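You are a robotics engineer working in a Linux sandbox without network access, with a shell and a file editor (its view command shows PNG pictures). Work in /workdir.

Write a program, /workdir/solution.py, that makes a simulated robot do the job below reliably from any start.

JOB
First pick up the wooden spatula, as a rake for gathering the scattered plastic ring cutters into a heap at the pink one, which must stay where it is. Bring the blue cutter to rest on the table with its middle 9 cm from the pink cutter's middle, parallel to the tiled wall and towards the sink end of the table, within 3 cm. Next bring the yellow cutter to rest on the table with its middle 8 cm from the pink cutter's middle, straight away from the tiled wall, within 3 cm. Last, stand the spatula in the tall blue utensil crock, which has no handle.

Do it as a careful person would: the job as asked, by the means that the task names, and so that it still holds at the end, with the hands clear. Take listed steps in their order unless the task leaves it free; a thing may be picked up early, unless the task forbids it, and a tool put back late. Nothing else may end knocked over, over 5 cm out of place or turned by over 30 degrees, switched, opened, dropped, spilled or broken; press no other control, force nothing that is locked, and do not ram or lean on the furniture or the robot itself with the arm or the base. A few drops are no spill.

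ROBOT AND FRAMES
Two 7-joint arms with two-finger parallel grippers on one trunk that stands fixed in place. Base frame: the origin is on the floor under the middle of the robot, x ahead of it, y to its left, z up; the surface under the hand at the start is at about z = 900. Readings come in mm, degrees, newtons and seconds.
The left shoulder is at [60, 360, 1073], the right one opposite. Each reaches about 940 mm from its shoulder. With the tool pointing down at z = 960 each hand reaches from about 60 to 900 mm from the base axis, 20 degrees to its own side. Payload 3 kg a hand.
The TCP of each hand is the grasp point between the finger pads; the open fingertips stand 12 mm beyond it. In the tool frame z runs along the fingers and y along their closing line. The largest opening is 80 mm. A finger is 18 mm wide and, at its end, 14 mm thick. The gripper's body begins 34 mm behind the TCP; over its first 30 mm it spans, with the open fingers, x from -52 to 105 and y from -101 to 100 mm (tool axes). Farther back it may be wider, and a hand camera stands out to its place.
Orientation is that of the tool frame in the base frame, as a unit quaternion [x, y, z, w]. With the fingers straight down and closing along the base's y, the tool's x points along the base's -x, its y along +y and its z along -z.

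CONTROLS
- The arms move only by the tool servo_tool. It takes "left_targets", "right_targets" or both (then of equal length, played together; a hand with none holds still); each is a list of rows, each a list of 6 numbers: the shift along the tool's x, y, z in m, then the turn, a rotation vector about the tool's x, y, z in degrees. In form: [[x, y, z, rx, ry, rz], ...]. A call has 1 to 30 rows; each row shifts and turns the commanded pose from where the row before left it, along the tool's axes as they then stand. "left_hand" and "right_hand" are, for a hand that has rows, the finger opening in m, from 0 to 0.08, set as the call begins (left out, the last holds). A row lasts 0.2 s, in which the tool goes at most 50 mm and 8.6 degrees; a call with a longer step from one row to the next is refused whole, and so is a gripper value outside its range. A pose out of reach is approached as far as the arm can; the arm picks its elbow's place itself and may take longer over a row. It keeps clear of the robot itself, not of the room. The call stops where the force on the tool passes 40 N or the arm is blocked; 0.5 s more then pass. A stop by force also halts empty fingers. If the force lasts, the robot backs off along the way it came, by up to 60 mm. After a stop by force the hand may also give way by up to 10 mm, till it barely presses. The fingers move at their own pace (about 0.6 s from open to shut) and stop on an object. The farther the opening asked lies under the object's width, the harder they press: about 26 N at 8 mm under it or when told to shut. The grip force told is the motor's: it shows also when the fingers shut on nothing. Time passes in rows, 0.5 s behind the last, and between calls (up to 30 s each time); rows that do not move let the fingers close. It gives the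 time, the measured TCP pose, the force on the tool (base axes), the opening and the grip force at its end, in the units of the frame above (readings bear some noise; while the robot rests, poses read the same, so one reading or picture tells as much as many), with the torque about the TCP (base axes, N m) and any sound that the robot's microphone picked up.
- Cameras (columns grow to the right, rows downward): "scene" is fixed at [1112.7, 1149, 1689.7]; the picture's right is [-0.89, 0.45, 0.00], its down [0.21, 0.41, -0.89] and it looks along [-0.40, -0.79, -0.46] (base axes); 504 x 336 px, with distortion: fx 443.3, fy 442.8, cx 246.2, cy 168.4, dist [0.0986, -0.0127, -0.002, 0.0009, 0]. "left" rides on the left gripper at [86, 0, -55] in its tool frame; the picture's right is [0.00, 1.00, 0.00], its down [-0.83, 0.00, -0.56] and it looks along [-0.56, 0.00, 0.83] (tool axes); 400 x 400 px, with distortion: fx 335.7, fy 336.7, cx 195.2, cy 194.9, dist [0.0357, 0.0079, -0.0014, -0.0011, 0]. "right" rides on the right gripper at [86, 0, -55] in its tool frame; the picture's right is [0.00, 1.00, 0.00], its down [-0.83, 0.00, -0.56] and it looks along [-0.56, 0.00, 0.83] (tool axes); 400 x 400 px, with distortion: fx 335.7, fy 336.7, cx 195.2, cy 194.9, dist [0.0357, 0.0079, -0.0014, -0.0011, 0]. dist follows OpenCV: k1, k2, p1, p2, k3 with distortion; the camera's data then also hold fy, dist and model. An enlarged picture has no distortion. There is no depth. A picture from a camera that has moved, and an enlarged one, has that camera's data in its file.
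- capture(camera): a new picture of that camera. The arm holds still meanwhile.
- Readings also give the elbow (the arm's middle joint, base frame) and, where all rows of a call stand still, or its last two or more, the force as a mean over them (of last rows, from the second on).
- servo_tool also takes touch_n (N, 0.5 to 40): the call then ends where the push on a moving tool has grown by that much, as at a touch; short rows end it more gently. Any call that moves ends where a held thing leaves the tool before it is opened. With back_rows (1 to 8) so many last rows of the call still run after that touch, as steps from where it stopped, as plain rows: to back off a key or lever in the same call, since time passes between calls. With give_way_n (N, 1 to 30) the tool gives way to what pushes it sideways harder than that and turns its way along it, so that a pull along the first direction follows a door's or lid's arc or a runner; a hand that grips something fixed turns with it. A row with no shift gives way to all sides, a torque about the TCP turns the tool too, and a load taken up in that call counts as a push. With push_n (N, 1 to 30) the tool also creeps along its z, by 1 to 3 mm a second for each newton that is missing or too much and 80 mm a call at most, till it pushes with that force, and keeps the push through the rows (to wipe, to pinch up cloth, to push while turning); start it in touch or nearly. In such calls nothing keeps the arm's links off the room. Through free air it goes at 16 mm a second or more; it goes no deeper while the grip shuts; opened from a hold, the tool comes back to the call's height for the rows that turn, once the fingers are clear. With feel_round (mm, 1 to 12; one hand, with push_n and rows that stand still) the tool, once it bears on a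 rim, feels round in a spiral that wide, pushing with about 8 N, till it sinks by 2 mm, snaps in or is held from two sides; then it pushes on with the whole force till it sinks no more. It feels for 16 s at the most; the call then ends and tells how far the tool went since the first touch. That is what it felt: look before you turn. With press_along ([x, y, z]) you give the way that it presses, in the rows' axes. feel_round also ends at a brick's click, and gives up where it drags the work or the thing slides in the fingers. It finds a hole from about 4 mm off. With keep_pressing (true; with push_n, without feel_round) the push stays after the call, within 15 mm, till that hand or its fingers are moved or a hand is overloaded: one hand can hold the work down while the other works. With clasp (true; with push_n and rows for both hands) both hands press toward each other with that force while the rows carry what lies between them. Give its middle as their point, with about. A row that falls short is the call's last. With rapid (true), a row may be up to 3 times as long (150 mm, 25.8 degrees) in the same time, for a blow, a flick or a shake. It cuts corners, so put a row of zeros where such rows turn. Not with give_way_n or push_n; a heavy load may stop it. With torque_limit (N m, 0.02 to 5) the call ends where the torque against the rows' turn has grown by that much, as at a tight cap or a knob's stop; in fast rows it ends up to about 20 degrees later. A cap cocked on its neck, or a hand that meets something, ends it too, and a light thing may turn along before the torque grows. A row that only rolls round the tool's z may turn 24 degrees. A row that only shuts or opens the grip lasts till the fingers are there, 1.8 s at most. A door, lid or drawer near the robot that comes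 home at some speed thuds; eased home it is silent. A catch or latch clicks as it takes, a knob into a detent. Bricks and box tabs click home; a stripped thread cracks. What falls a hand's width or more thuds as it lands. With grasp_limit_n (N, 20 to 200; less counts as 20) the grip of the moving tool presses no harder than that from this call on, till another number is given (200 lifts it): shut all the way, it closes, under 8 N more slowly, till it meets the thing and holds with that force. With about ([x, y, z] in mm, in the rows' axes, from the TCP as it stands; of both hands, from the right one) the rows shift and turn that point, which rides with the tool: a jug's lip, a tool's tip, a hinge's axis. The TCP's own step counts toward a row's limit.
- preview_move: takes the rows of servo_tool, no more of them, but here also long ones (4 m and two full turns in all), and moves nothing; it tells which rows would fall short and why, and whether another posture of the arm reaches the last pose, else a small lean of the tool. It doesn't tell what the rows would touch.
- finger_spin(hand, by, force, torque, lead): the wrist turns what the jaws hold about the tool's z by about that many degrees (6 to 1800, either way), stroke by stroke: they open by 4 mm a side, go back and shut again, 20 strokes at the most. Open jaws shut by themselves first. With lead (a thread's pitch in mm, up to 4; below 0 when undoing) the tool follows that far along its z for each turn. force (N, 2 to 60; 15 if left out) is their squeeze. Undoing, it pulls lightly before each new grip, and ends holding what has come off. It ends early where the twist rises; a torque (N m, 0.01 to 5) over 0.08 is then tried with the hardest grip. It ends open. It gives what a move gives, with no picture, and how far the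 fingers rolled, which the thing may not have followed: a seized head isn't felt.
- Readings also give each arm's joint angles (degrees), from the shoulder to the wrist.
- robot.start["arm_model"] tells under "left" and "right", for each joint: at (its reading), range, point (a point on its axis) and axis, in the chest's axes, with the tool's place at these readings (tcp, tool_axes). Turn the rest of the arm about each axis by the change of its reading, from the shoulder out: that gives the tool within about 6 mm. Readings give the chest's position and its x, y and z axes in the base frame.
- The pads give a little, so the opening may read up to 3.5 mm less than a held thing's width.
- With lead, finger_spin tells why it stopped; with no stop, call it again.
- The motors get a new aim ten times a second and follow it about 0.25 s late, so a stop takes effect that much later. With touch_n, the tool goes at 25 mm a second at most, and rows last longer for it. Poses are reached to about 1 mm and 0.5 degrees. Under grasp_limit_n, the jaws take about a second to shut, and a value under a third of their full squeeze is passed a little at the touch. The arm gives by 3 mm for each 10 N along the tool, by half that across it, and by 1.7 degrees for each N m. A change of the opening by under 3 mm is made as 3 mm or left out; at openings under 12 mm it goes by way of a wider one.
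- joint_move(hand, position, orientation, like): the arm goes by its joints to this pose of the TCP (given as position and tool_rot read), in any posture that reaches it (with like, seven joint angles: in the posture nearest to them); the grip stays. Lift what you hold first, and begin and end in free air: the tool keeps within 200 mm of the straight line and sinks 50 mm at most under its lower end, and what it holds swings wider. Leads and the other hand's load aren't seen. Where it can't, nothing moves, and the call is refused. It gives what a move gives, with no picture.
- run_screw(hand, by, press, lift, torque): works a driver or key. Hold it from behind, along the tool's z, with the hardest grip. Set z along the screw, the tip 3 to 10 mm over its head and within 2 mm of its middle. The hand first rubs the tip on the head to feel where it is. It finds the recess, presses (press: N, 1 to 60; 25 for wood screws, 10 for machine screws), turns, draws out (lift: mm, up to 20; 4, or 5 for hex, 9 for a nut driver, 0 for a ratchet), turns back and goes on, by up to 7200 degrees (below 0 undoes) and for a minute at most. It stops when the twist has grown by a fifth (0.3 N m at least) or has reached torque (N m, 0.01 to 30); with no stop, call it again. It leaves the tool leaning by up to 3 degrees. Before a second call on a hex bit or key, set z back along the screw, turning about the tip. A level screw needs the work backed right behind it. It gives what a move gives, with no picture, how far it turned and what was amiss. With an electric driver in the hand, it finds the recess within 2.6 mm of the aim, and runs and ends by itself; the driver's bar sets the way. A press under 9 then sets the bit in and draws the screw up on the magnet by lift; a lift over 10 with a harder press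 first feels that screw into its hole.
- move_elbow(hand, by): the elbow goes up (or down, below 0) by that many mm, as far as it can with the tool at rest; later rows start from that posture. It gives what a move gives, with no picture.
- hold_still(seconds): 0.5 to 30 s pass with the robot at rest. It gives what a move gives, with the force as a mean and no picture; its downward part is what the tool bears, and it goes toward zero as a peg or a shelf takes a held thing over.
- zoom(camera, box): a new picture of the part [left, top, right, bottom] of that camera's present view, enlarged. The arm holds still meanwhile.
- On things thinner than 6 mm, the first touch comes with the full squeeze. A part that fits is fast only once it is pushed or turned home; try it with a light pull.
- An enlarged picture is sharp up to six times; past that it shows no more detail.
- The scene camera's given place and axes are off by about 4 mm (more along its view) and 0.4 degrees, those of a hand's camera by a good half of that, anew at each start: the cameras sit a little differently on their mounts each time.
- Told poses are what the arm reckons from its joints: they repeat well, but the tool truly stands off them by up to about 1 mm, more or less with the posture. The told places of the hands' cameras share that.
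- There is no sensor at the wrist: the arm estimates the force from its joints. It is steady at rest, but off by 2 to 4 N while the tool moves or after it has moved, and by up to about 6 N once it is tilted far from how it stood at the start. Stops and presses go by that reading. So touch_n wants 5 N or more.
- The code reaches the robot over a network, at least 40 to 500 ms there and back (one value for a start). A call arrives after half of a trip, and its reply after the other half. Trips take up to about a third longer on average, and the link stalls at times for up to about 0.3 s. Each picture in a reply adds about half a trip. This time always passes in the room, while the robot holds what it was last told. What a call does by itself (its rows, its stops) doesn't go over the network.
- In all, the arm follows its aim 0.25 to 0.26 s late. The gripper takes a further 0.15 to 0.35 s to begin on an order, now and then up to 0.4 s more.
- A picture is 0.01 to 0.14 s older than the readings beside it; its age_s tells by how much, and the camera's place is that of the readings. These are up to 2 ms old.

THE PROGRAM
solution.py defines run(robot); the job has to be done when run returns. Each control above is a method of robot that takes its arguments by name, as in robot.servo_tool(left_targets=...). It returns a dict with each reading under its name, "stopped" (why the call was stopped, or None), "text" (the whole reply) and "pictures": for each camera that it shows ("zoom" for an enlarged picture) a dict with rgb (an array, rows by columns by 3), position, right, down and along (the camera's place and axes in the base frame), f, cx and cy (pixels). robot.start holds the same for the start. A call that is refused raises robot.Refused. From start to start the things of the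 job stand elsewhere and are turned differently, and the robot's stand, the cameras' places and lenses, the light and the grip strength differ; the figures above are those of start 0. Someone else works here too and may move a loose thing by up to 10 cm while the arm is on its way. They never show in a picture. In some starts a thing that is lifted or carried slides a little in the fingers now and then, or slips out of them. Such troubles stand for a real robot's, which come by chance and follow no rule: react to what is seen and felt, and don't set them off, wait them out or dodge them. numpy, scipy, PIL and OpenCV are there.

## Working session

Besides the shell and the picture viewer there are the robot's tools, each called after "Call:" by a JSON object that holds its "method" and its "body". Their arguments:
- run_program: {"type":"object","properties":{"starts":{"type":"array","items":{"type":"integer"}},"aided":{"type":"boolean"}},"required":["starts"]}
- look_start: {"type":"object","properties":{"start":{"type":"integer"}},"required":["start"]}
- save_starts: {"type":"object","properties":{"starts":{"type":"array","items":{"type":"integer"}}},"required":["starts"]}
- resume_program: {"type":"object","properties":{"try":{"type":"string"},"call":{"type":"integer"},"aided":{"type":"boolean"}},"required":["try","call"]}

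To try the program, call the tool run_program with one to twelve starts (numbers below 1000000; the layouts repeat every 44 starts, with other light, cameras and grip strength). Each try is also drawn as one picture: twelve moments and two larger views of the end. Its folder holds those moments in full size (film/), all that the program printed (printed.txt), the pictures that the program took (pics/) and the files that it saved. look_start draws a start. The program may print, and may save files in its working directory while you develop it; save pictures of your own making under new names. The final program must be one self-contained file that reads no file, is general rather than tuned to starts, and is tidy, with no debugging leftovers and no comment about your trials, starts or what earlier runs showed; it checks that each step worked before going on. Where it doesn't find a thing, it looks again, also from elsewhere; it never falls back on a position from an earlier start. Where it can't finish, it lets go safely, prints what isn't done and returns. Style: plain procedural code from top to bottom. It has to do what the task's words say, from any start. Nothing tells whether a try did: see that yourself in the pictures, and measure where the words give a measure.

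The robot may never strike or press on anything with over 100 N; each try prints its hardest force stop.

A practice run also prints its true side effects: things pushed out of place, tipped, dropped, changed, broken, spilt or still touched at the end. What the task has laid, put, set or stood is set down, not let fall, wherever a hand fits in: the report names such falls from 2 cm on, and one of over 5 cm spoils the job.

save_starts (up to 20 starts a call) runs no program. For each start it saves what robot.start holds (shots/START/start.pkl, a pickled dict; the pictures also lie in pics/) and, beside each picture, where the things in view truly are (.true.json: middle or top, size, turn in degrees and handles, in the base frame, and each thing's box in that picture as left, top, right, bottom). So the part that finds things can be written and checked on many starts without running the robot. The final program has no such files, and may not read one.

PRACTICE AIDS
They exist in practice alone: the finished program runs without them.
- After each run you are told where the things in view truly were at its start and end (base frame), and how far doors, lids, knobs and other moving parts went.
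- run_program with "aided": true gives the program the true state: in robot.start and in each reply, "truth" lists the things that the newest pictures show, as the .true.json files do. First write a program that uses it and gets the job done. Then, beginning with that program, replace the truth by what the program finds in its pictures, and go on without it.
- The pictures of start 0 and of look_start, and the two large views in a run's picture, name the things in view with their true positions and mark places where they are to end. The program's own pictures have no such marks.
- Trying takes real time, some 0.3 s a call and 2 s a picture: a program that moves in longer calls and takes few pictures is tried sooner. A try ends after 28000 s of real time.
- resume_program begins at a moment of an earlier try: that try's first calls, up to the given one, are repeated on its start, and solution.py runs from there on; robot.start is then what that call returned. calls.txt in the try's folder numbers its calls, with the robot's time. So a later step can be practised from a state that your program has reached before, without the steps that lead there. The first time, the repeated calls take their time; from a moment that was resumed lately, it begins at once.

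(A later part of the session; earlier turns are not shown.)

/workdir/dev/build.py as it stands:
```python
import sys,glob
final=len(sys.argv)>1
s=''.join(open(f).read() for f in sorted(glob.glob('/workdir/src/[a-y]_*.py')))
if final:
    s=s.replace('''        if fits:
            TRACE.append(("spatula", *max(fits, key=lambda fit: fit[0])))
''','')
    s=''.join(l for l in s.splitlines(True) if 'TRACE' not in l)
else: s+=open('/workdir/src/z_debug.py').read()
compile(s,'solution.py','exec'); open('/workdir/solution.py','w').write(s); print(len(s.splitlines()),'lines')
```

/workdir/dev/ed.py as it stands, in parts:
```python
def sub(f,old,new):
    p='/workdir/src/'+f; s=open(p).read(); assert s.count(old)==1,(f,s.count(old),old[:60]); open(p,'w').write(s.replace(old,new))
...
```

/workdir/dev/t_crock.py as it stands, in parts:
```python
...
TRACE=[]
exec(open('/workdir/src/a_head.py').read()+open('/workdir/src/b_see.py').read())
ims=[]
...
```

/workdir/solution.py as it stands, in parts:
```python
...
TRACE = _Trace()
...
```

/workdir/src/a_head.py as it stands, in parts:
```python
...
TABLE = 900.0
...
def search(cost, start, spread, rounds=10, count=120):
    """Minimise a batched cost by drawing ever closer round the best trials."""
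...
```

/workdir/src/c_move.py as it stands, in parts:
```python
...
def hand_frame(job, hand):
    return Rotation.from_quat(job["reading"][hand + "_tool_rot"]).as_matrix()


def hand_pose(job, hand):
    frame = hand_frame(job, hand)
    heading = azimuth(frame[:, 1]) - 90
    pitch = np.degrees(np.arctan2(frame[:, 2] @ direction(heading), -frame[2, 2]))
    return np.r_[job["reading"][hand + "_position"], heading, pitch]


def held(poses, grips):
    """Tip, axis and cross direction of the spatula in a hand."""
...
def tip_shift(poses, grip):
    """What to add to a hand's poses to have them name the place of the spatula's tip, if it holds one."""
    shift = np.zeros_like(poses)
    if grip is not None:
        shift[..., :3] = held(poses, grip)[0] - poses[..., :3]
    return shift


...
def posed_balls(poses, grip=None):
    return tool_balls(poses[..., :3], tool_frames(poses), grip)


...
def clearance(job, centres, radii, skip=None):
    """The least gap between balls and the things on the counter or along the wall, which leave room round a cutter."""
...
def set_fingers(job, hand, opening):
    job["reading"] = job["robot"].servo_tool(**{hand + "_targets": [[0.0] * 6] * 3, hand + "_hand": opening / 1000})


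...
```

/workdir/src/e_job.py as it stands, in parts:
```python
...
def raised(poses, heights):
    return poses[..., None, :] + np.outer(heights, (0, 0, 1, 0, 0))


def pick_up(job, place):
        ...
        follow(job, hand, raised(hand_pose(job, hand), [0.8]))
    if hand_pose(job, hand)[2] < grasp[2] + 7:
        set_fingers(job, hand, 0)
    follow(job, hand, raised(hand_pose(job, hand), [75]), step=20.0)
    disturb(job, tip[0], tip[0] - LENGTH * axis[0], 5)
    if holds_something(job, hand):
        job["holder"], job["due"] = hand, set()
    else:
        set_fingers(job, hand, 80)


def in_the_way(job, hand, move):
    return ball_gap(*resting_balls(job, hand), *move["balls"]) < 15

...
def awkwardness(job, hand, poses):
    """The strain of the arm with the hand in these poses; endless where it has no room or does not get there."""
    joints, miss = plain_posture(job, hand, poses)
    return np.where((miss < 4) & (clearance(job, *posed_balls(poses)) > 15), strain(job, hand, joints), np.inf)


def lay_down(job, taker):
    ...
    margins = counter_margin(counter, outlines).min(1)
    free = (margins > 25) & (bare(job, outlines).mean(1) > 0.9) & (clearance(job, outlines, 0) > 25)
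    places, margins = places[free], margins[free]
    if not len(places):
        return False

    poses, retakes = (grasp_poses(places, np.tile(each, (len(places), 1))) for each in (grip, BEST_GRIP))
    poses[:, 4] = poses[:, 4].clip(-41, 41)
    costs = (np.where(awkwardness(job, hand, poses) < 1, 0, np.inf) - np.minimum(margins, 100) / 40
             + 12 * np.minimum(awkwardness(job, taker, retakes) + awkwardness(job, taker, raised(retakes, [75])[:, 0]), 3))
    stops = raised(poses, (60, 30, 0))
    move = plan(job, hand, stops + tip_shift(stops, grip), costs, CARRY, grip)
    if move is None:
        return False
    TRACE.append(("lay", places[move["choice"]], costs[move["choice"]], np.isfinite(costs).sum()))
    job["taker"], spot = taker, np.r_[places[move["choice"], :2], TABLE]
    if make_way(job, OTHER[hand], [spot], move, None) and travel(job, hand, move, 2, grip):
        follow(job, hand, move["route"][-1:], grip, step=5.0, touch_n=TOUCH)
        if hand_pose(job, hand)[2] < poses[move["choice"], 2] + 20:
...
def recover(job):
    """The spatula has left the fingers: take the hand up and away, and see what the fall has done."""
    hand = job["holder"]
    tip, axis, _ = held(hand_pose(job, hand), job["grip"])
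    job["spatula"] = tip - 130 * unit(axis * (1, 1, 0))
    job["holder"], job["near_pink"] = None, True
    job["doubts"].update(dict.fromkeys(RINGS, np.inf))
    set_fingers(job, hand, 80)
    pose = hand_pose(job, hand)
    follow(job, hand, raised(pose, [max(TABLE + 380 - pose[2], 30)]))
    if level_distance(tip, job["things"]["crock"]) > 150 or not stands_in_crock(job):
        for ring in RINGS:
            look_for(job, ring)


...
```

View /workdir/runs/026_start106/film.png

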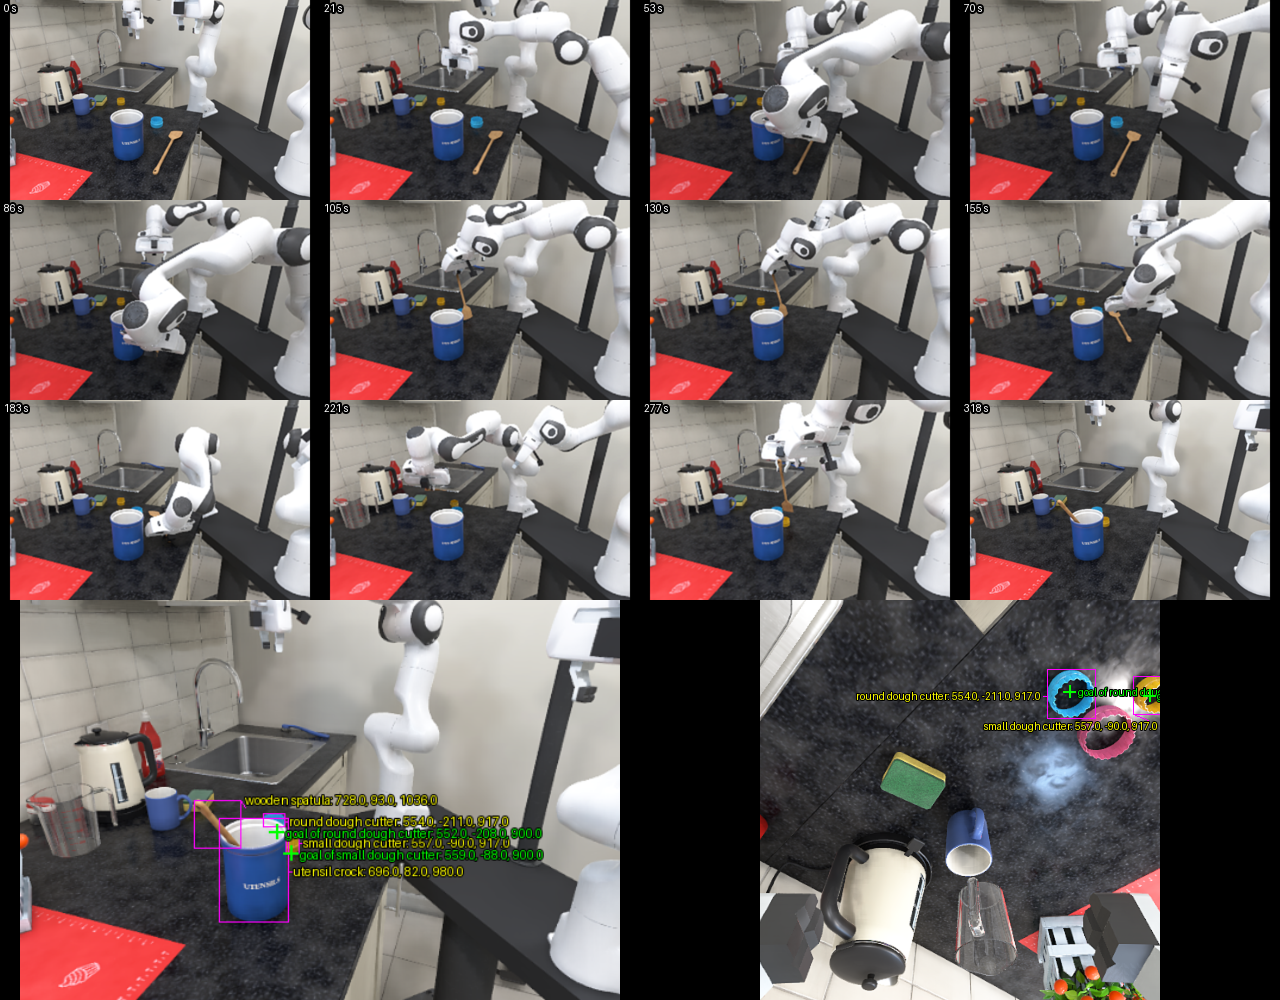

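```bash
cd /workdir && grep -n "find_grip\|==\|left the tool" runs/026_start106/log.txt | cut -c1-190 | head -70; echo; python3 dev/tl.py runs/026_start183 | cut -c1-220 | head -80
```

```text
1:   0.0 == survey 
24:  19.6 == park left
35:  35.8 == park right
41:  39.0 == look_for_spatula 
47:  43.1 == pick_up [ 552.  139. -135.    0.]
58:  61.9    follow 0.00s left FAIL to [621. 209. 990.  46. -40.] at [620. 208. 990.  46. -40.] q [ 25.  27. -24.  96.  38.  91.  36.] F [-2. -1. -1.] w 0.0  stopped in row 4 (left hand): th
59:  64.1 == look_for_spatula 
65:  67.7 == pick_up [ 565.  146. -133.    0.]
78:  82.8    find_grip 0.03s ok [237.  47.  -0.] blade 0.94 all 0.86 centre err [0. 0. 2.]
79:  82.8 == rake blue at [507. -66.] off 149 pink [ 617. -143.]
88:  94.5    find_grip 0.03s ok [237.  45.   4.] blade 0.96 all 0.80 centre err [-0.  1.  3.]
89:  94.5 == rake blue at [507. -64.] off 152 pink [ 616. -145.]
96: 101.7    find_grip 0.02s ok [235.  46.   4.] blade 0.63 all 0.71 centre err [-1. -0.  3.]
97: 101.7 == rake blue at [ 519. -118.] off 97 pink [ 616. -145.]
102: 105.4    find_grip 0.03s ok [236.  50. -16.] blade 0.92 all 0.78 centre err [-1.  4.  5.]
103: 105.4 == rake blue at [ 535. -179.] off 35 pink [ 618. -144.]
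108: 108.7    find_grip 0.03s ok [236.  49.  -4.] blade 0.96 all 0.73 centre err [-0.  2.  2.]
114: 116.8    find_grip 0.03s NONE [251.  47.  -1.] blade 0.67 all 0.33
119: 123.5    find_grip 0.04s ok [236.  51. -15.] blade 0.70 all 0.77 centre err [-2.  4.  3.]
120: 123.5 == rake yellow at [ 592. -379.] off 296 pink [ 619. -143.]
128: 133.4    find_grip 0.04s ok [236.  48.   2.] blade 0.85 all 0.73 centre err [-0.  4.  2.]
129: 133.4 == rake yellow at [ 593. -377.] off 294 pink [ 619. -143.]
131: 133.4 == lay_down right
141: 154.7 == look_for_spatula 
146: 154.7 == pick_up [ 490.  -53. -100.    0.]
157: 173.1 == look_for_spatula 
162: 173.1 == pick_up [ 490.  -53. -100.    0.]
174: 184.7    find_grip 0.02s ok [243.  49.  16.] blade 0.85 all 0.74 centre err [-1. -6.  1.]
175: 184.7 == rake yellow at [ 593. -377.] off 294 pink [ 617. -143.]
184: 196.8    find_grip 0.03s ok [242.  49.  22.] blade 0.82 all 0.69 centre err [-0. -1. -5.]
185: 196.8 == rake yellow at [ 593. -377.] off 293 pink [ 616. -144.]
192: 204.8    find_grip 0.02s ok [232.  48.  21.] blade 0.89 all 0.76 centre err [-1.  1.  5.]
197: 210.6    find_grip 0.04s ok [285.  48.  21.] blade 0.59 all 0.65 centre err [  0.   0. -48.]
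202: 214.3    find_grip 0.02s ok [250.  38.  11.] blade 0.68 all 0.56 centre err [ 12. -11. -12.]
203: 214.3 == rake yellow at [ 534. -313.] off 228 pink [ 616. -144.]
210: 220.9    find_grip 0.03s ok [236.  47.  11.] blade 0.92 all 0.87 centre err [-0. -0.  3.]
215: 225.8    find_grip 0.03s ok [237.  47.  14.] blade 0.90 all 0.79 centre err [-0. -1.  2.]
216: 225.8 == rake yellow at [ 534. -313.] off 228 pink [ 616. -144.]
223: 233.0    find_grip 0.02s ok [232.  47.  14.] blade 0.85 all 0.67 centre err [1. 3. 5.]
228: 236.6    find_grip 0.02s ok [236.  47.  14.] blade 0.77 all 0.65 centre err [-0.  1.  3.]
229: 236.6 == rake yellow at [ 493. -289.] off 213 pink [ 616. -144.]
234: 241.3    find_grip 0.02s ok [238.  47.  13.] blade 0.83 all 0.75 centre err [-1. -1.  1.]
235: 241.3 == rake yellow at [ 426. -219.] off 187 pink [ 616. -144.]
242: 245.9    find_grip 0.02s ok [237.  47.  11.] blade 0.95 all 0.83 centre err [-2. -1. -0.]
243: 245.9 == rake yellow at [ 426. -219.] off 187 pink [ 616. -144.]
250: 253.7    find_grip 0.02s ok [240.  46.   8.] blade 0.97 all 0.78 centre err [-2. -1. -2.]
251: 253.7 == rake yellow at [ 483. -161.] off 106 pink [ 616. -144.]
256: 257.9    find_grip 0.02s ok [239.  46.   5.] blade 0.96 all 0.75 centre err [-2. -1. -2.]
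261: 263.7    find_grip 0.03s ok [239.  46.   2.] blade 0.94 all 0.81 centre err [-2. -1. -1.]
262: 263.7 == rake yellow at [ 535. -109.] off 32 pink [ 616. -144.]
267: 266.7    find_grip 0.03s ok [239.  46.   2.] blade 0.93 all 0.80 centre err [-2. -1. -1.]
272: 270.7    find_grip 0.02s ok [238.  46.   5.] blade 0.95 all 0.67 centre err [-2. -2. -1.]
276: 272.5    find_grip 0.04s ok [232.  48.   5.] blade 0.91 all 0.67 centre err [-1. -1.  6.]
281: 276.6    find_grip 0.02s ok [235.  46.   2.] blade 0.93 all 0.82 centre err [-1. -0.  2.]
282: 276.6 == stand_in_crock 
290: 284.0    find_grip 0.02s ok [236.  45.  -0.] blade 0.96 all 0.63 centre err [-1.  0.  4.]
291: 284.0 == stand_in_crock 
300: 304.8 == stands_in_crock 
305: 304.8 == look_for pink
310: 308.9 == look_for blue
314: 308.9 == look_for yellow
318: 308.9 == park left
321: 315.1 == park right
Traceback (most recent call last):
  File "/workdir/dev/tl.py", line 6, in <module>
    for l in open(d+'/log.txt'):
             ~~~~^^^^^^^^^^^^^^
FileNotFoundError: [Errno 2] No such file or directory: '/workdir/runs/runs/026_start183/log.txt'
```

```bash
cd /workdir && sed -n 141,210p runs/026_start106/log.txt | cut -c1-330; echo; python3 dev/tl.py 026_start183 | cut -c1-220 | head -80
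```

```text
 154.7 == look_for_spatula 
 154.7    plan 0.18s right n=281 #0 cost 3.0 near lvl 1251 end [ 278. -210. 1251.   38.   16.] q [ 41. -64.  -4. 145.  -4.  82.   1.] why [[50, 50, 46, 50]]
 154.7    capture right call 77
 154.7    note_things 0.07s pink[ 619. -143.]~7e4 blue[ 554. -213.]~8e2 yellow?[ 593. -377.]~9e1 crock[699.  81.]~8e3
 154.7    find_spatula 0.11s 1 views (array([ 490.,  -53., -100.,    0.]), True)
 154.7 == pick_up [ 490.  -53. -100.    0.]
 154.7    plan 0.13s left n=49 #0 cost 14.0 near lvl 1025 end [506.  43. 915.  80. -40.] q [ 33.  12.  -5. 131.  65.  43.  56.] why [[50, 50, 50, 45]]
 154.7    plan 0.10s right n=49 #0 cost 3.8 swing lvl 1025 end [506.  43. 915.  80. -40.] q [ 49.  41.   0.  81. -20.  94. -26.] why [[50, 43, 50, 43]]
 154.7    plan 0.13s left n=281 #198 cost 20.0 swing lvl 1284 end [ 243.  377. 1284.  -65.   35.] q [ -49.  -65.   -1.  139.   35.  116. -101.] why [[50, 47, 39, 45]]
 163.7    swing 0.01s left ok to [ 245.  377. 1285.  -65.   35.] at [ 245.  377. 1285.  -65.   35.] q [ -47.  -65.   -1.  139.   34.  116. -100.] F [ 1. -2.  1.] w 79.9    dq [ 2.  0. -0. -0. -0. -1.  1.]
 168.8    swing 0.01s right ok to [ 506.   42. 1024.   80.  -40.] at [ 506.   42. 1024.   80.  -40.] q [ 50.  35.  -0.  75. -20. 105. -30.] F [-1. -0. -3.] w 47.9    dq [ 0.  0. -0.  0.  0. -0. -0.]
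 170.3    follow 0.00s right ok to [506.  43. 960.  80. -40.] at [507.  43. 961.  80. -40.] q [ 49.  38.   0.  79. -20.  98. -28.] F [-2.  0. -1.] w 47.9   
 170.3    capture left call 83
 170.3    capture right call 84
 170.3    trace hover [  2. -11.   2.  -0.] 0.632220204548591
 173.1    follow 0.00s right ok to [ 506.   43. 1125.   80.  -40.] at [ 506.   42. 1126.   80.  -40.] q [ 50.  34.   0.  62. -22. 118. -34.] F [-0.  1. -1.] w 47.9   
 173.1 == look_for_spatula 
 173.1    plan 0.08s right n=281 #0 cost 2.0 near lvl 1126 end [ 506.   42. 1126.   80.  -40.] q [ 50.  34.   0.  62. -21. 118. -35.] why [[50, 49, 49, 49]]
 173.1    capture right call 86
 173.1    note_things 0.05s pink[ 617. -143.]~5e2 blue?[ 554. -213.]~8e2 yellow?[ 593. -377.]~9e1 crock?[699.  81.]~8e3
 173.1    find_spatula 0.07s 1 views (array([ 490.,  -53., -100.,    0.]), True)
 173.1 == pick_up [ 490.  -53. -100.    0.]
 173.1    plan 0.10s left n=49 #0 cost 19.6 swing lvl 1025 end [507.  43. 915.  80. -40.] q [ 27.  12.   1. 131.  64.  43.  57.] why [[50, 50, 50, 44]]
 173.1    plan 0.10s right n=49 #0 cost 0.3 near lvl 1025 end [507.  43. 915.  80. -40.] q [ 48.  41.   1.  81. -20.  94. -26.] why [[50, 50, 50, 50]]
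 173.1    plan 0.12s left n=281 #0 cost 12.8 near lvl 1285 end [ 244.  377. 1285.  -65.   35.] q [ -47.  -65.   -1.  139.   34.  115. -100.] why [[50, 42, 30, 43]]
 177.6    follow 0.00s right ok to [507.  43. 960.  80. -40.] at [506.  44. 960.  80. -40.] q [ 48.  38.   2.  79. -20.  98. -27.] F [-1.  1.  0.] w 47.9   
 177.6    capture left call 89
 177.6    capture right call 90
 177.6    trace hover [2. 4. 0. 1.] 0.6139424493386585
 181.3    follow 0.01s right ok to [507.  43. 915.  80. -40.] at [507.  41. 915.  80. -40.] q [ 47.  41.   2.  81. -20.  94. -26.] F [-1. -1. -0.] w 47.9 touch  
 184.7    follow 0.00s right ok to [507.  42. 990.  80. -40.] at [507.  42. 990.  80. -40.] q [ 48.  36.   2.  77. -20. 102. -28.] F [-1.  1. -2.] w 11.6   
 184.7    capture left call 94
 184.7    note_things 0.06s pink?[ 617. -143.]~10e2 blue?[ 554. -213.]~13e2 yellow[ 593. -377.]~9e1 crock[699.  81.]~8e3
 184.7    find_grip 0.02s ok [243.  49.  16.] blade 0.85 all 0.74 centre err [-1. -6.  1.]
 184.7 == rake yellow at [ 593. -377.] off 294 pink [ 617. -143.]
 184.7    plan 0.09s right n=56 #7 cost 36.9 swing lvl 990 end [ 543. -330.  907.  -43.   49.] q [  5. -27.   8. 144. -55.  45.  90.] why [[30, 18, 14, 12]]
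 184.7    plan 0.78s left n=281 #163 cost 10.9 swing lvl 1376 end [ 637.  169. 1376.  -97.   30.] q [  7.  17.  -0.  56.  31. 105. -81.] why [[50, 48, 50, 48]]
 189.6    swing 0.01s left ok to [ 637.  169. 1375.  -98.   30.] at [ 637.  169. 1375.  -98.   30.] q [-15.  19.  32.  56.  20. 103. -76.] F [-1. -1.  1.] w 79.9    dq [-22.   2.  32.   0. -11.  -2.   5.]
 190.7    follow 0.01s right ok to [ 464. -204.  990.   80.  -40.] at [507.  42. 999.  80. -40.] q [ 48.  36.   2.  77. -21. 102. -28.] F [-3. -0. -2.] w 11.6   
 195.6    swing 0.01s right ok to [ 622. -402. 1238.  -43.   50.] at [ 622. -402. 1238.  -43.   50.] q [ 29. -18. -23. 125. -59.  50.  78.] F [-2. -0. -1.] w 11.6    dq [ 27.  -1. -24.  -1.  -9.   6.   5.]
 196.8    follow 0.01s right ok to [ 625. -407.  952.  -43.   49.] at [ 619. -402. 1202.  -43.   50.] q [ 28. -18. -23. 128. -62.  46.  83.] F [-0.  0. -1.] w 11.6   
 196.8    capture left call 99
 196.8    note_things 0.09s pink?[ 616. -144.]~9e1 blue?[ 552. -215.]~11e5 yellow[ 593. -377.]~9e1 crock?[699.  81.]~8e3
 196.8    find_grip 0.03s ok [242.  49.  22.] blade 0.82 all 0.69 centre err [-0. -1. -5.]
 196.8 == rake yellow at [ 593. -377.] off 293 pink [ 616. -144.]
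 196.8    plan 0.11s right n=42 #7 cost 32.3 near lvl 952 end [ 543. -331.  907.  -42.   49.] q [ 31. -27. -14. 143. -64.  54.  94.] why [[33, 27, 25, 15]]
 198.8    follow 0.01s right ok to [ 625. -406.  952.  -42.   49.] at [ 620. -401. 1201.  -43.   48.] q [ 28. -17. -24. 128. -60.  47.  81.] F [-2. -0. -2.] w 11.6   
 201.6    follow 0.01s right ok to [ 625. -406.  907.  -42.   49.] at [ 620. -402. 1156.  -43.   49.] q [ 26. -15. -24. 132. -65.  42.  88.] F [-2. -1. -3.] w 11.6 touch  
 204.8    follow 0.01s right ok to [ 553. -340.  907.  -42.   49.] at [ 547. -335. 1156.  -43.   49.] q [ 31. -26. -16. 141. -64.  53.  94.] F [-2. -0. -2.] w 11.2   
 204.8    capture left call 103
 204.8    note_things 0.06s pink?[ 616. -144.]~9e1 blue?[ 552. -215.]~11e4 yellow?[ 532. -313.]~13e3 crock?[699.  81.]~8e3
 204.8    find_grip 0.02s ok [232.  48.  21.] blade 0.89 all 0.76 centre err [-1.  1.  5.]
 204.8    plan 0.10s left n=281 #85 cost 15.2 swing lvl 1197 end [ 266.   -6. 1197.  -49.   42.] q [ 62. -46.  -0. 156. -18.  29.  25.] why [[50, 49, 39, 47]]
 210.6    swing 0.01s left ok to [ 268.   -7. 1196.  -49.   43.] at [ 268.   -7. 1196.  -49.   43.] q [ 50. -47.  12. 157.   1.  28.  12.] F [ 2. -2.  0.] w 79.9    dq [-12.  -1.  12.   0.  18.  -2. -13.]
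 210.6    capture left call 106
 210.6    note_things 0.09s pink[ 616. -144.]~9e1 blue[ 552. -215.]~11e4 yellow?[ 534. -313.]~13e3 crock?[699.  81.]~8e3
 210.6    find_grip 0.04s ok [285.  48.  21.] blade 0.59 all 0.65 centre err [  0.   0. -48.]
 210.6    plan 0.15s left n=281 #57 cost 21.4 swing lvl 1177 end [ 278.  -96. 1177.  -40.   31.] q [ 67. -24.  -0. 137. -21.  41.  40.] why [[50, 44, 46, 45]]
 214.3    swing 0.01s left ok to [ 277.  -96. 1178.  -40.   31.] at [ 277.  -96. 1178.  -40.   31.] q [ 60. -24.   7. 138. -17.  39.  37.] F [ 3. -1.  1.] w 79.9    dq [-7. -0.  7.  0.  4. -1. -3.]
 214.3    capture left call 109
 214.3    note_things 0.06s pink[ 616. -144.]~9e1 blue[ 555. -212.]~9e1 yellow[ 534. -313.]~11e3 crock?[699.  81.]~8e3
 214.3    find_grip 0.02s ok [250.  38.  11.] blade 0.68 all 0.56 centre err [ 12. -11. -12.]
 214.3 == rake yellow at [ 534. -313.] off 228 pink [ 616. -144.]
 214.3    plan 0.12s right n=42 #41 cost 19.7 swing lvl 952 end [ 524. -333.  907.   60.  -22.] q [ 23.  24.   2.  87. -13.  87. -32.] why [[50, 37, 45, 31]]
 214.3    plan 0.22s left n=281 #0 cost 5.2 near lvl 1178 end [ 277.  -96. 1178.  -40.   31.] q [ 60. -24.   7. 137. -17.  40.  37.] why [[50, 50, 48, 50]]
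 216.4    follow 0.00s right ok to [ 586. -371.  952.  -43.   49.] at [ 546. -335. 1205.  -43.   49.] q [ 32. -29. -16. 137. -60.  58.  88.] F [-1.  0. -3.] w 11.2   
 220.9    swing 0.01s right ok to [ 694. -176. 1086.   60.  -22.] at [ 694. -176. 1086.   60.  -22.] q [ 26.  33.  -8.  68. -10.  96. -41.] F [-0.  1. -1.] w 11.2    dq [ 6.  0. -8. -0.  4. -0. -2.]
 220.9    capture left call 112
 220.9    note_things 0.09s pink?[ 616. -144.]~9e1 blue?[ 555. -212.]~9e1 yellow?[ 534. -313.]~11e3 crock?[699.  81.]~8e3
 220.9    find_grip 0.03s ok [236.  47.  11.] blade 0.92 all 0.87 centre err [-0. -0.  3.]


0 survey L[400 280 1400 20 30] R[400 -280 1400 -20 30] L[350 260 1400 0 -20] R[350 -260 1400 0 -20] 
9 look_for crock Pl7 Pl10 ~l[234 574 1168 -71 25] Pl7 ~l[549 -25 1149 -97 16] Pl10 ~l[289 -78 1167 -27 25] Pl16 
28 park left Pl3 ~l[480 481 1350 -0 0] Pr4 Pr10 ~r[609 -379 1155 -245 19] Pr14 ~r[570 -187 1120 -168 -3] 
40 park right Pr5 ~r[378 -481 1347 -0 0] S[422., -21., 80., 0] 
46 look_for_spatula Pr6 ~r[396 -174 1147 81 14] S[421., -21., 80., 0] 
51 pick_up [421 -21 80 0] Pl19 Pr9 Pl5 ~l[363 112 1139 -39 10] ~r[407 -99 1026 -100 -40] R[407 -99 960 260 -40] R[407 -99 915 260 -40] R[408 -99 991 -100 -40] G[227 50 -14] 
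71 rake blue at [395 -241] off 143 Pr9 Pl28 ~l[246 86 1350 -62 16] R[450 130 1105 -100 -40] ~r[370 -50 1229 74 -11] R[315 -241 952 74 -10] G[227 50 -4] Pl23 L[238 85 1439 -66 9] G![221 55 -4] Pl15 ~l[594 84 1382 -122 34]
90 rake blue at [395 -241] off 142 Pr2 R[315 -241 952 74 -11] R[315 -241 907 74 -11] R[375 -258 907 74 -11] G[227 47 -0] Pl11 L[597 85 1380 -122 33] ~l[260 -2 1380 -51 10] L[259 -4 1341 -51 10] G[237 48 -3] Pl17 G[236 48
112 rake blue at [447 -258] off 87 Pr4 R[431 -276 907 75 -13] G[236 47 1] Pl11 L[606 77 1380 -116 33] ~l[263 2 1439 -47 8] G![250 46 -12] Pl18 G![251 46 -14] Pl28 ~l[629 372 1199 -102 43] G![236 48 0] Pl33 G![236 68 2] 
128 rake blue at [498 -276] off 33 Pr5 R[457 -295 907 85 -13] G![236 47 1] Pl22 ~l[265 2 1440 -46 9] G![221 53 1] Pl27 G![219 53 1] Pl39 G![219 52 1] Pl51 G![220 53 1] Pl62 ~l[608 78 1380 -114 34] L[609 76 1182 -114 34] 
145 look_for blue Pl4 Pl13 L[608 76 1380 -114 34] ~l[268 -3 1379 -47 18] L[267 -2 1354 -47 18] Pl16 L[267 -1 1380 -47 18] ~l[553 167 1381 -94 36] L[553 168 1186 -94 36] 
157 lay_down right Pr0 Pl8 ~l[248 182 1252 -61 17] R[458 -295 952 85 -13] ~r[401 24 976 80 -41] R[359 -215 931 80 -41] R[359 -215 901 80 -41] R[402 25 1036 80 -41] 
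171 look_for_spatula Pr5 ~r[418 -36 1192 42 -27] S[387., -61., -99., 0] 
173 pick_up [387 -61 -99 0] Pl18 Pr2 Pl14 ~r[403 34 1025 81 -40] R[403 35 960 81 -40] R[403 35 915 81 -40] R[402 34 990 80 -40] G[238 50 -0] 
184 rake yellow at [522 -394] off 219 Pr9 Pl7 R[362 -207 990 80 -40] ~r[541 -591 1120 -105 -10] R[595 -390 952 255 -10] G[234 49 -27] 
193 rake yellow at [522 -394] off 219 Pr6 R[595 -390 952 -105 -11] R[595 -390 907 -105 -11] R[494 -363 907 -105 -11] G[239 51 -27] Pl15 ~l[607 -121 1182 -115 34] G[240 51 -6] 
204 rake yellow at [431 -361] off 174 Pr7 Pl8 ~l[471 -27 1351 -90 17] R[495 -357 952 -105 -10] ~r[612 -448 1081 -6 -9] G[240 49 2] Pl16 G[239 49 2] 
212 rake yellow at [431 -361] off 174 Pr2 R[402 -428 952 -6 -11] R[402 -428 907 -6 -11] R[410 -350 907 -6 -11] G[238 50 2] 
219 rake yellow at [439 -290] off 103 Pr4 Pl8 ~l[336 -120 1171 -63 28] R[411 -349 952 -6 -11] ~r[417 -510 1119 -96 2] G[236 49 -16] 
226 rake yellow at [439 -290] off 102 Pr1 R[434 -333 952 -96 1] R[434 -333 907 -96 1] R[443 -253 907 -96 1] G[234 49 -17] 
233 rake yellow at [440 -219] off 32 Pr4 R[438 -226 907 -108 1] G[236 48 -17] R[438 -225 952 -108 1] G[236 48 -17] 
237 stand_in_crock Pr9 Pl10 ~l[236 574 1275 -69 29] ~r[382 224 1313 -225 68] R[292 399 1090 -225 68] G[236 45 4] 
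255 stand_in_crock Pr2 R[292 399 1090 -225 65] R[271 420 902 -225 65]touch R[334 357 1136 -225 65] R[398 293 1178 -225 65] R[398 293 1288 -225 65] 
274 stands_in_crock Pl4 
274 look_for Pr6 ~r[519 -206 1113 53 -6] 
278 look_for blue Pr1 
278 look_for yellow Pr1 
278 park left Pl4 ~l[380 480 1350 0 -0] 
283 park right Pr3 ~r[480 -380 1350 0 0]
```

```bash
cd /workdir && cp -r src src_v4 && python3 dev/build.py final && python3 - <<'E'
import ast,re,collections
s=open('solution.py').read()
t=ast.parse(s)
names=collections.Counter(n.id for n in ast.walk(t) if isinstance(n,ast.Name) and isinstance(n.ctx,ast.Load))
for n in t.body:
    if isinstance(n,(ast.FunctionDef,ast.ClassDef)) and not names[n.name]: print('unused',n.name)
    if isinstance(n,ast.Assign):
        for x in ast.walk(n.targets[0]):
            if isinstance(x,ast.Name) and not names[x.id]: print('unused',x.id)
for f in [n for n in ast.walk(t) if isinstance(n,ast.FunctionDef)]:
    loads={n.id for n in ast.walk(f) if isinstance(n,ast.Name) and isinstance(n.ctx,ast.Load)}
    st={n.id for n in ast.walk(f) if isinstance(n,ast.Name) and isinstance(n.ctx,ast.Store)}|{a.arg for a in f.args.args}
    u=st-loads-{'_'}
    if u: print(f.name,u)
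for i,l in enumerate(s.splitlines(),1):
    if len(l)>120: print(i,len(l))
print(re.findall(r'open\(|TRACE|truth|pickle',s))
E
python3 dev/build.py; ls runs/026_start106; head -30 runs/026_start106/calls.txt | cut -c1-200; grep -n "left the tool" runs/026_start106/calls.txt | cut -c1-250
```

```text
1431 lines
49 121
675 122
974 121
1114 123
1163 122
1246 122
[]
1512 lines
calls.txt
film
film.png
grips.pkl
log.txt
pics
printed.txt
seen.pkl
solution.py
1 1.7 s servo_tool
2 2.0 s capture
3 4.1 s servo_tool
4 4.4 s capture
5 7.2 s servo_tool
6 7.5 s capture
7 10.2 s servo_tool
8 10.5 s capture
9 15.1 s servo_tool
10 15.4 s capture
11 19.6 s servo_tool
12 20.0 s capture
13 20.6 s capture
14 24.8 s servo_tool
15 25.2 s capture
16 31.2 s servo_tool
17 31.5 s capture
18 35.8 s servo_tool
19 36.1 s capture
20 39.0 s servo_tool
21 43.1 s servo_tool
22 43.4 s capture
23 47.9 s servo_tool
24 49.7 s servo_tool
25 53.1 s servo_tool
26 54.6 s servo_tool
27 54.9 s capture
28 55.4 s capture
29 58.2 s servo_tool
30 60.0 s servo_tool
```

```bash
cd /workdir && for f in runs/0{1,2}*_start*/log.txt; do python3 - "$f" <<'E'
import sys,re
L=open(sys.argv[1]).read().splitlines()
for i,l in enumerate(L):
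    if 'left the tool' in l:
        prev=[x for x in L[:i] if '==' in x and 'park' not in x][-1]
        nxt=[x for x in L[i:i+14] if 'wood_in_crock' in x]
        m=re.search(r'at \[(.*?)\]',l)
        print(sys.argv[1][5:-8],l[:6],prev[9:28].strip(),'|',l[10:16],m.group(1) if m else '', 'touch' in l, [x[-5:] for x in nxt])
E
done | tail -50
```

```text
011_start1   59.7 pick_up [622. 212. | follow  558.  139.  991. -132.  -40. False []
013_start0  440.0 pick_up [697. 173. | follow  614.  125.  991. -150.  -40. False []
013_start0  517.2 pick_up [698. 175. | follow  615.  127.  990. -150.  -40. False []
013_start0  593.9 pick_up [698. 172. | follow  613.  125.  990. -151.  -40. False []
013_start0  612.1 pick_up [684. 168. | follow  597.  124.  989. -153.  -40. False []
013_start0  841.1 pick_up [698. 173. | follow  614.  126.  983. -150.  -40. False []
013_start0  977.2 pick_up [695. 171. | follow  611.  123.  988. -150.  -40. False []
013_start2   65.6 pick_up [ 651.  24 | follow 721. 312. 990.  44. -40. False []
013_start2  102.0 rake blue at [612. | follow  635.  141. 1037.   70.   -6. False []
013_start2  251.6 pick_up [499. -30. | follow  499.   68.  990. -269.  -40. False []
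013_start3  630.1 pick_up [ 616. -10 | follow  518. -105.  991. -180.  -40. False []
013_start3  809.7 pick_up [ 617. -10 | follow  520. -108.  974. -178.  -40. False []
015_start3  260.5 stand_in_crock | follow  803.  368. 1285.   45.   85. False []
015_start9  244.2 rake yellow at [68 | follow  402.  -93. 1240.   31.   30. False []
015_start9  279.6 rake yellow at [68 | follow  496. -109. 1031. -143.  -17. False []
015_start9  332.2 pick_up [497. -11. | follow  412.  -59.  990. -150.  -40. False []
015_start9  346.6 pick_up [484. -10. | follow  400.  -57.  991. -151.  -40. False []
015_start9  393.6 pick_up [498. -12. | follow  413.  -60.  984. -150.  -40. False []
015_start9  418.5 lay_down right | follow  484.   -6.  985. -143.  -40. False []
015_start9  446.7 pick_up [504.  -8. | follow  438.  -50.  978. -147.  -30. False []
017_start10   61.6 rake blue at [494. | swing   454.  -29. 1067. -104.  -16. False []
017_start10  108.4 rake blue at [480. | swing   390.  -69. 1061. -104.  -20. False []
017_start10  221.9 rake blue at [707. | follow  524.   70. 1077. -181.    0. False []
017_start9  121.3 rake yellow at [66 | follow  550.  -38. 1121. -150.    9. False []
017_start9  141.2 pick_up [525. -35. | follow  438.  -81.  988. -151.  -40. False []
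018_start13  198.0 lay_down left | swing   640. -187. 1097.  -63.   44. False []
018_start19  107.3 rake yellow at [54 | swing   471. -170. 1201. -114.   28. False []
018_start6  180.2 pick_up [662.  27. | follow  579.   78.  980. -211.  -39. False []
019_start19   85.1 rake blue at [608. | follow  427.  -92. 1034. -145.   -9. False []
019_start19  203.8 rake yellow at [60 | follow  535.  -85. 1144. -140.   28. False []
019_start19  257.2 rake yellow at [63 | follow  478. -128. 1029. -141.   -2. False []
020_start46   56.1 pick_up [ 652.  24 | follow 720. 312. 988.  45. -40. False []
020_start47   67.1 rake blue at [440. | swing   588.   45. 1042.  -75.  -24. False []
020_start59   61.0 pick_up [663. 220. | follow 732. 153. 990. -44. -15. False []
024_start107  160.0 stand_in_crock | swing   776.  181. 1284.   -0.   35. False []
024_start107  231.2 pick_up [ 608.   7 | follow 692. 122. 974.  30. -40. False []
024_start136  137.6 rake yellow at [49 | swing   512. -208. 1099.  -67.   22. False []
024_start52   71.8 pick_up [718. 151. | follow  656.  228.  975. -231.  -40. False []
025_start104   63.4 pick_up [ 706.  24 | follow 801. 253. 984.   5.   0. False []
025_start90   55.6 pick_up [ 655.  24 | follow 725. 313. 973.  45. -40. False []
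025_start94  236.4 stand_in_crock | swing   614.   49. 1254.   66.   63. False []
026_start106   61.9 pick_up [ 552.  13 | follow 620. 208. 990.  46. -40. False []
026_start225  131.5 rake yellow at [ 6 | follow  572. -518. 1036. -121.  -23. False []
026_start225  168.4 rake yellow at [ 6 | follow  556. -547.  999. -121.  -40. False []
026_start229  178.9 rake yellow at [68 | follow  618.  -41. 1140. -135.   24. False []
026_start237  162.1 rake yellow at [ 5 | follow  571.  128. 1032.   75.   15. False []
```

```bash
cd /workdir && python3 - <<'E'
import sys; sys.path.insert(0,'dev')
from ed import sub
sub('a_head.py' if False else 'a_head.py','XXXX','XXXX') if False else None
E
cat dev/ed.py; awk 'length>120{print FILENAME": "$0}' src/[a-e]*.py
```

```text
def sub(f,old,new):
    p='/workdir/src/'+f; s=open(p).read(); assert s.count(old)==1,(f,s.count(old),old[:60]); open(p,'w').write(s.replace(old,new))
def func(f,name,new):
    import re
    p='/workdir/src/'+f; s=open(p).read(); m=re.search(r'^def '+name+r'\(.*?(?=^def |^# -----|\Z)',s,re.S|re.M); assert m,name
    open(p,'w').write(s[:m.start()]+(new.strip('\n')+'\n\n\n' if new.strip() else '')+s[m.end():])
src/a_head.py: ARM_BALLS = np.array([(1 / 3, 2 / 3, 0, 75), (0, 1, 0, 80), (0, 2 / 3, 1 / 3, 75), (0, 1 / 3, 2 / 3, 85), (0, 0, 1, 75)])
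src/c_move.py:     places, frames = np.vstack([job["reading"][hand + "_position"], places]), np.vstack([[hand_frame(job, hand)], frames])
src/d_look.py:     stops = np.array([[[ahead, side * aside, TABLE + 450, 0, 0]] for ahead in (380, 480) for aside in (380, 480)], float)
src/e_job.py:              + 12 * np.minimum(awkwardness(job, taker, retakes) + awkwardness(job, taker, raised(retakes, [75])[:, 0]), 3))
src/e_job.py:             costs += np.where(gap < np.minimum(10, end_gap - 1), np.inf, 6 * np.maximum(np.minimum(35, end_gap) - gap, 0))
src/e_job.py:     if sliding[0, 2] > TABLE + 22 or clearance(job, *posed_balls(sliding - tip_shift(sliding, grip), grip))[1:].min() < 2:
```

```bash
cd /workdir && python3 - <<'E'
import sys; sys.path.insert(0,'dev')
from ed import sub
sub('a_head.py','''ARM_BALLS = np.array([(1 / 3, 2 / 3, 0, 75), (0, 1, 0, 80), (0, 2 / 3, 1 / 3, 75), (0, 1 / 3, 2 / 3, 85), (0, 0, 1, 75)])''',
'''ARM_BALLS = np.array([(1 / 3, 2 / 3, 0, 75), (0, 1, 0, 80), (0, 2 / 3, 1 / 3, 75), (0, 1 / 3, 2 / 3, 85),
                      (0, 0, 1, 75)])''')
sub('c_move.py','''    places, frames = np.vstack([job["reading"][hand + "_position"], places]), np.vstack([[hand_frame(job, hand)], frames])
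''','''    places = np.vstack([job["reading"][hand + "_position"], places])
    frames = np.vstack([[hand_frame(job, hand)], frames])
''')
sub('d_look.py','''    stops = np.array([[[ahead, side * aside, TABLE + 450, 0, 0]] for ahead in (380, 480) for aside in (380, 480)], float)
''','''    stops = np.array([[[ahead, side * aside, TABLE + 450, 0, 0]] for ahead in (380, 480) for aside in (380, 480)])
''')
sub('e_job.py','''    costs = (np.where(awkwardness(job, hand, poses) < 1, 0, np.inf) - np.minimum(margins, 100) / 40
             + 12 * np.minimum(awkwardness(job, taker, retakes) + awkwardness(job, taker, raised(retakes, [75])[:, 0]), 3))
''','''    retaking = awkwardness(job, taker, retakes) + awkwardness(job, taker, raised(retakes, [75])[:, 0])
    costs = 12 * np.minimum(retaking, 3) - np.minimum(margins, 100) / 40
    costs[awkwardness(job, hand, poses) >= 1] = np.inf
''')
sub('e_job.py','''            costs += np.where(gap < np.minimum(10, end_gap - 1), np.inf, 6 * np.maximum(np.minimum(35, end_gap) - gap, 0))
''','''            squeeze = np.maximum(np.minimum(35, end_gap) - gap, 0)
            costs += np.where(gap < np.minimum(10, end_gap - 1), np.inf, 6 * squeeze)
''')
sub('e_job.py','''    if sliding[0, 2] > TABLE + 22 or clearance(job, *posed_balls(sliding - tip_shift(sliding, grip), grip))[1:].min() < 2:
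''','''    room = clearance(job, *posed_balls(sliding - tip_shift(sliding, grip), grip))[1:].min()
    if sliding[0, 2] > TABLE + 22 or room < 2:
''')
sub('e_job.py','''    else:
        set_fingers(job, hand, 80)


def in_the_way''','''    else:
        print("The spatula has not come up with the fingers.")
        set_fingers(job, hand, 80)


def in_the_way''')
sub('e_job.py','''    hand = job["holder"]
    tip, axis, _ = held(hand_pose(job, hand), job["grip"])
    job["spatula"] = tip''','''    print("The spatula has slipped out of the fingers.")
    hand = job["holder"]
    tip, axis, _ = held(hand_pose(job, hand), job["grip"])
    job["spatula"] = tip''')
E
python3 dev/build.py && awk 'length>120{print FILENAME": "$0}' src/[a-e]*.py; timeout 500 python3 dev/t_job.py 0 18 2>&1 | tail -8 | cut -c1-200
```

```text
1519 lines
0 ok {'rR': 25, 'rC': 19, 't': 78, 'carry': 63, 'fail': 0, 'push': 7, 'swing': 12, 'pick': 1, 'gap': 73} 5s
18 ok {'rR': 75, 'rC': 19, 't': 95, 'carry': 80, 'fail': 0, 'push': 13, 'swing': 14, 'pick': 1, 'gap': 77} 6s
```

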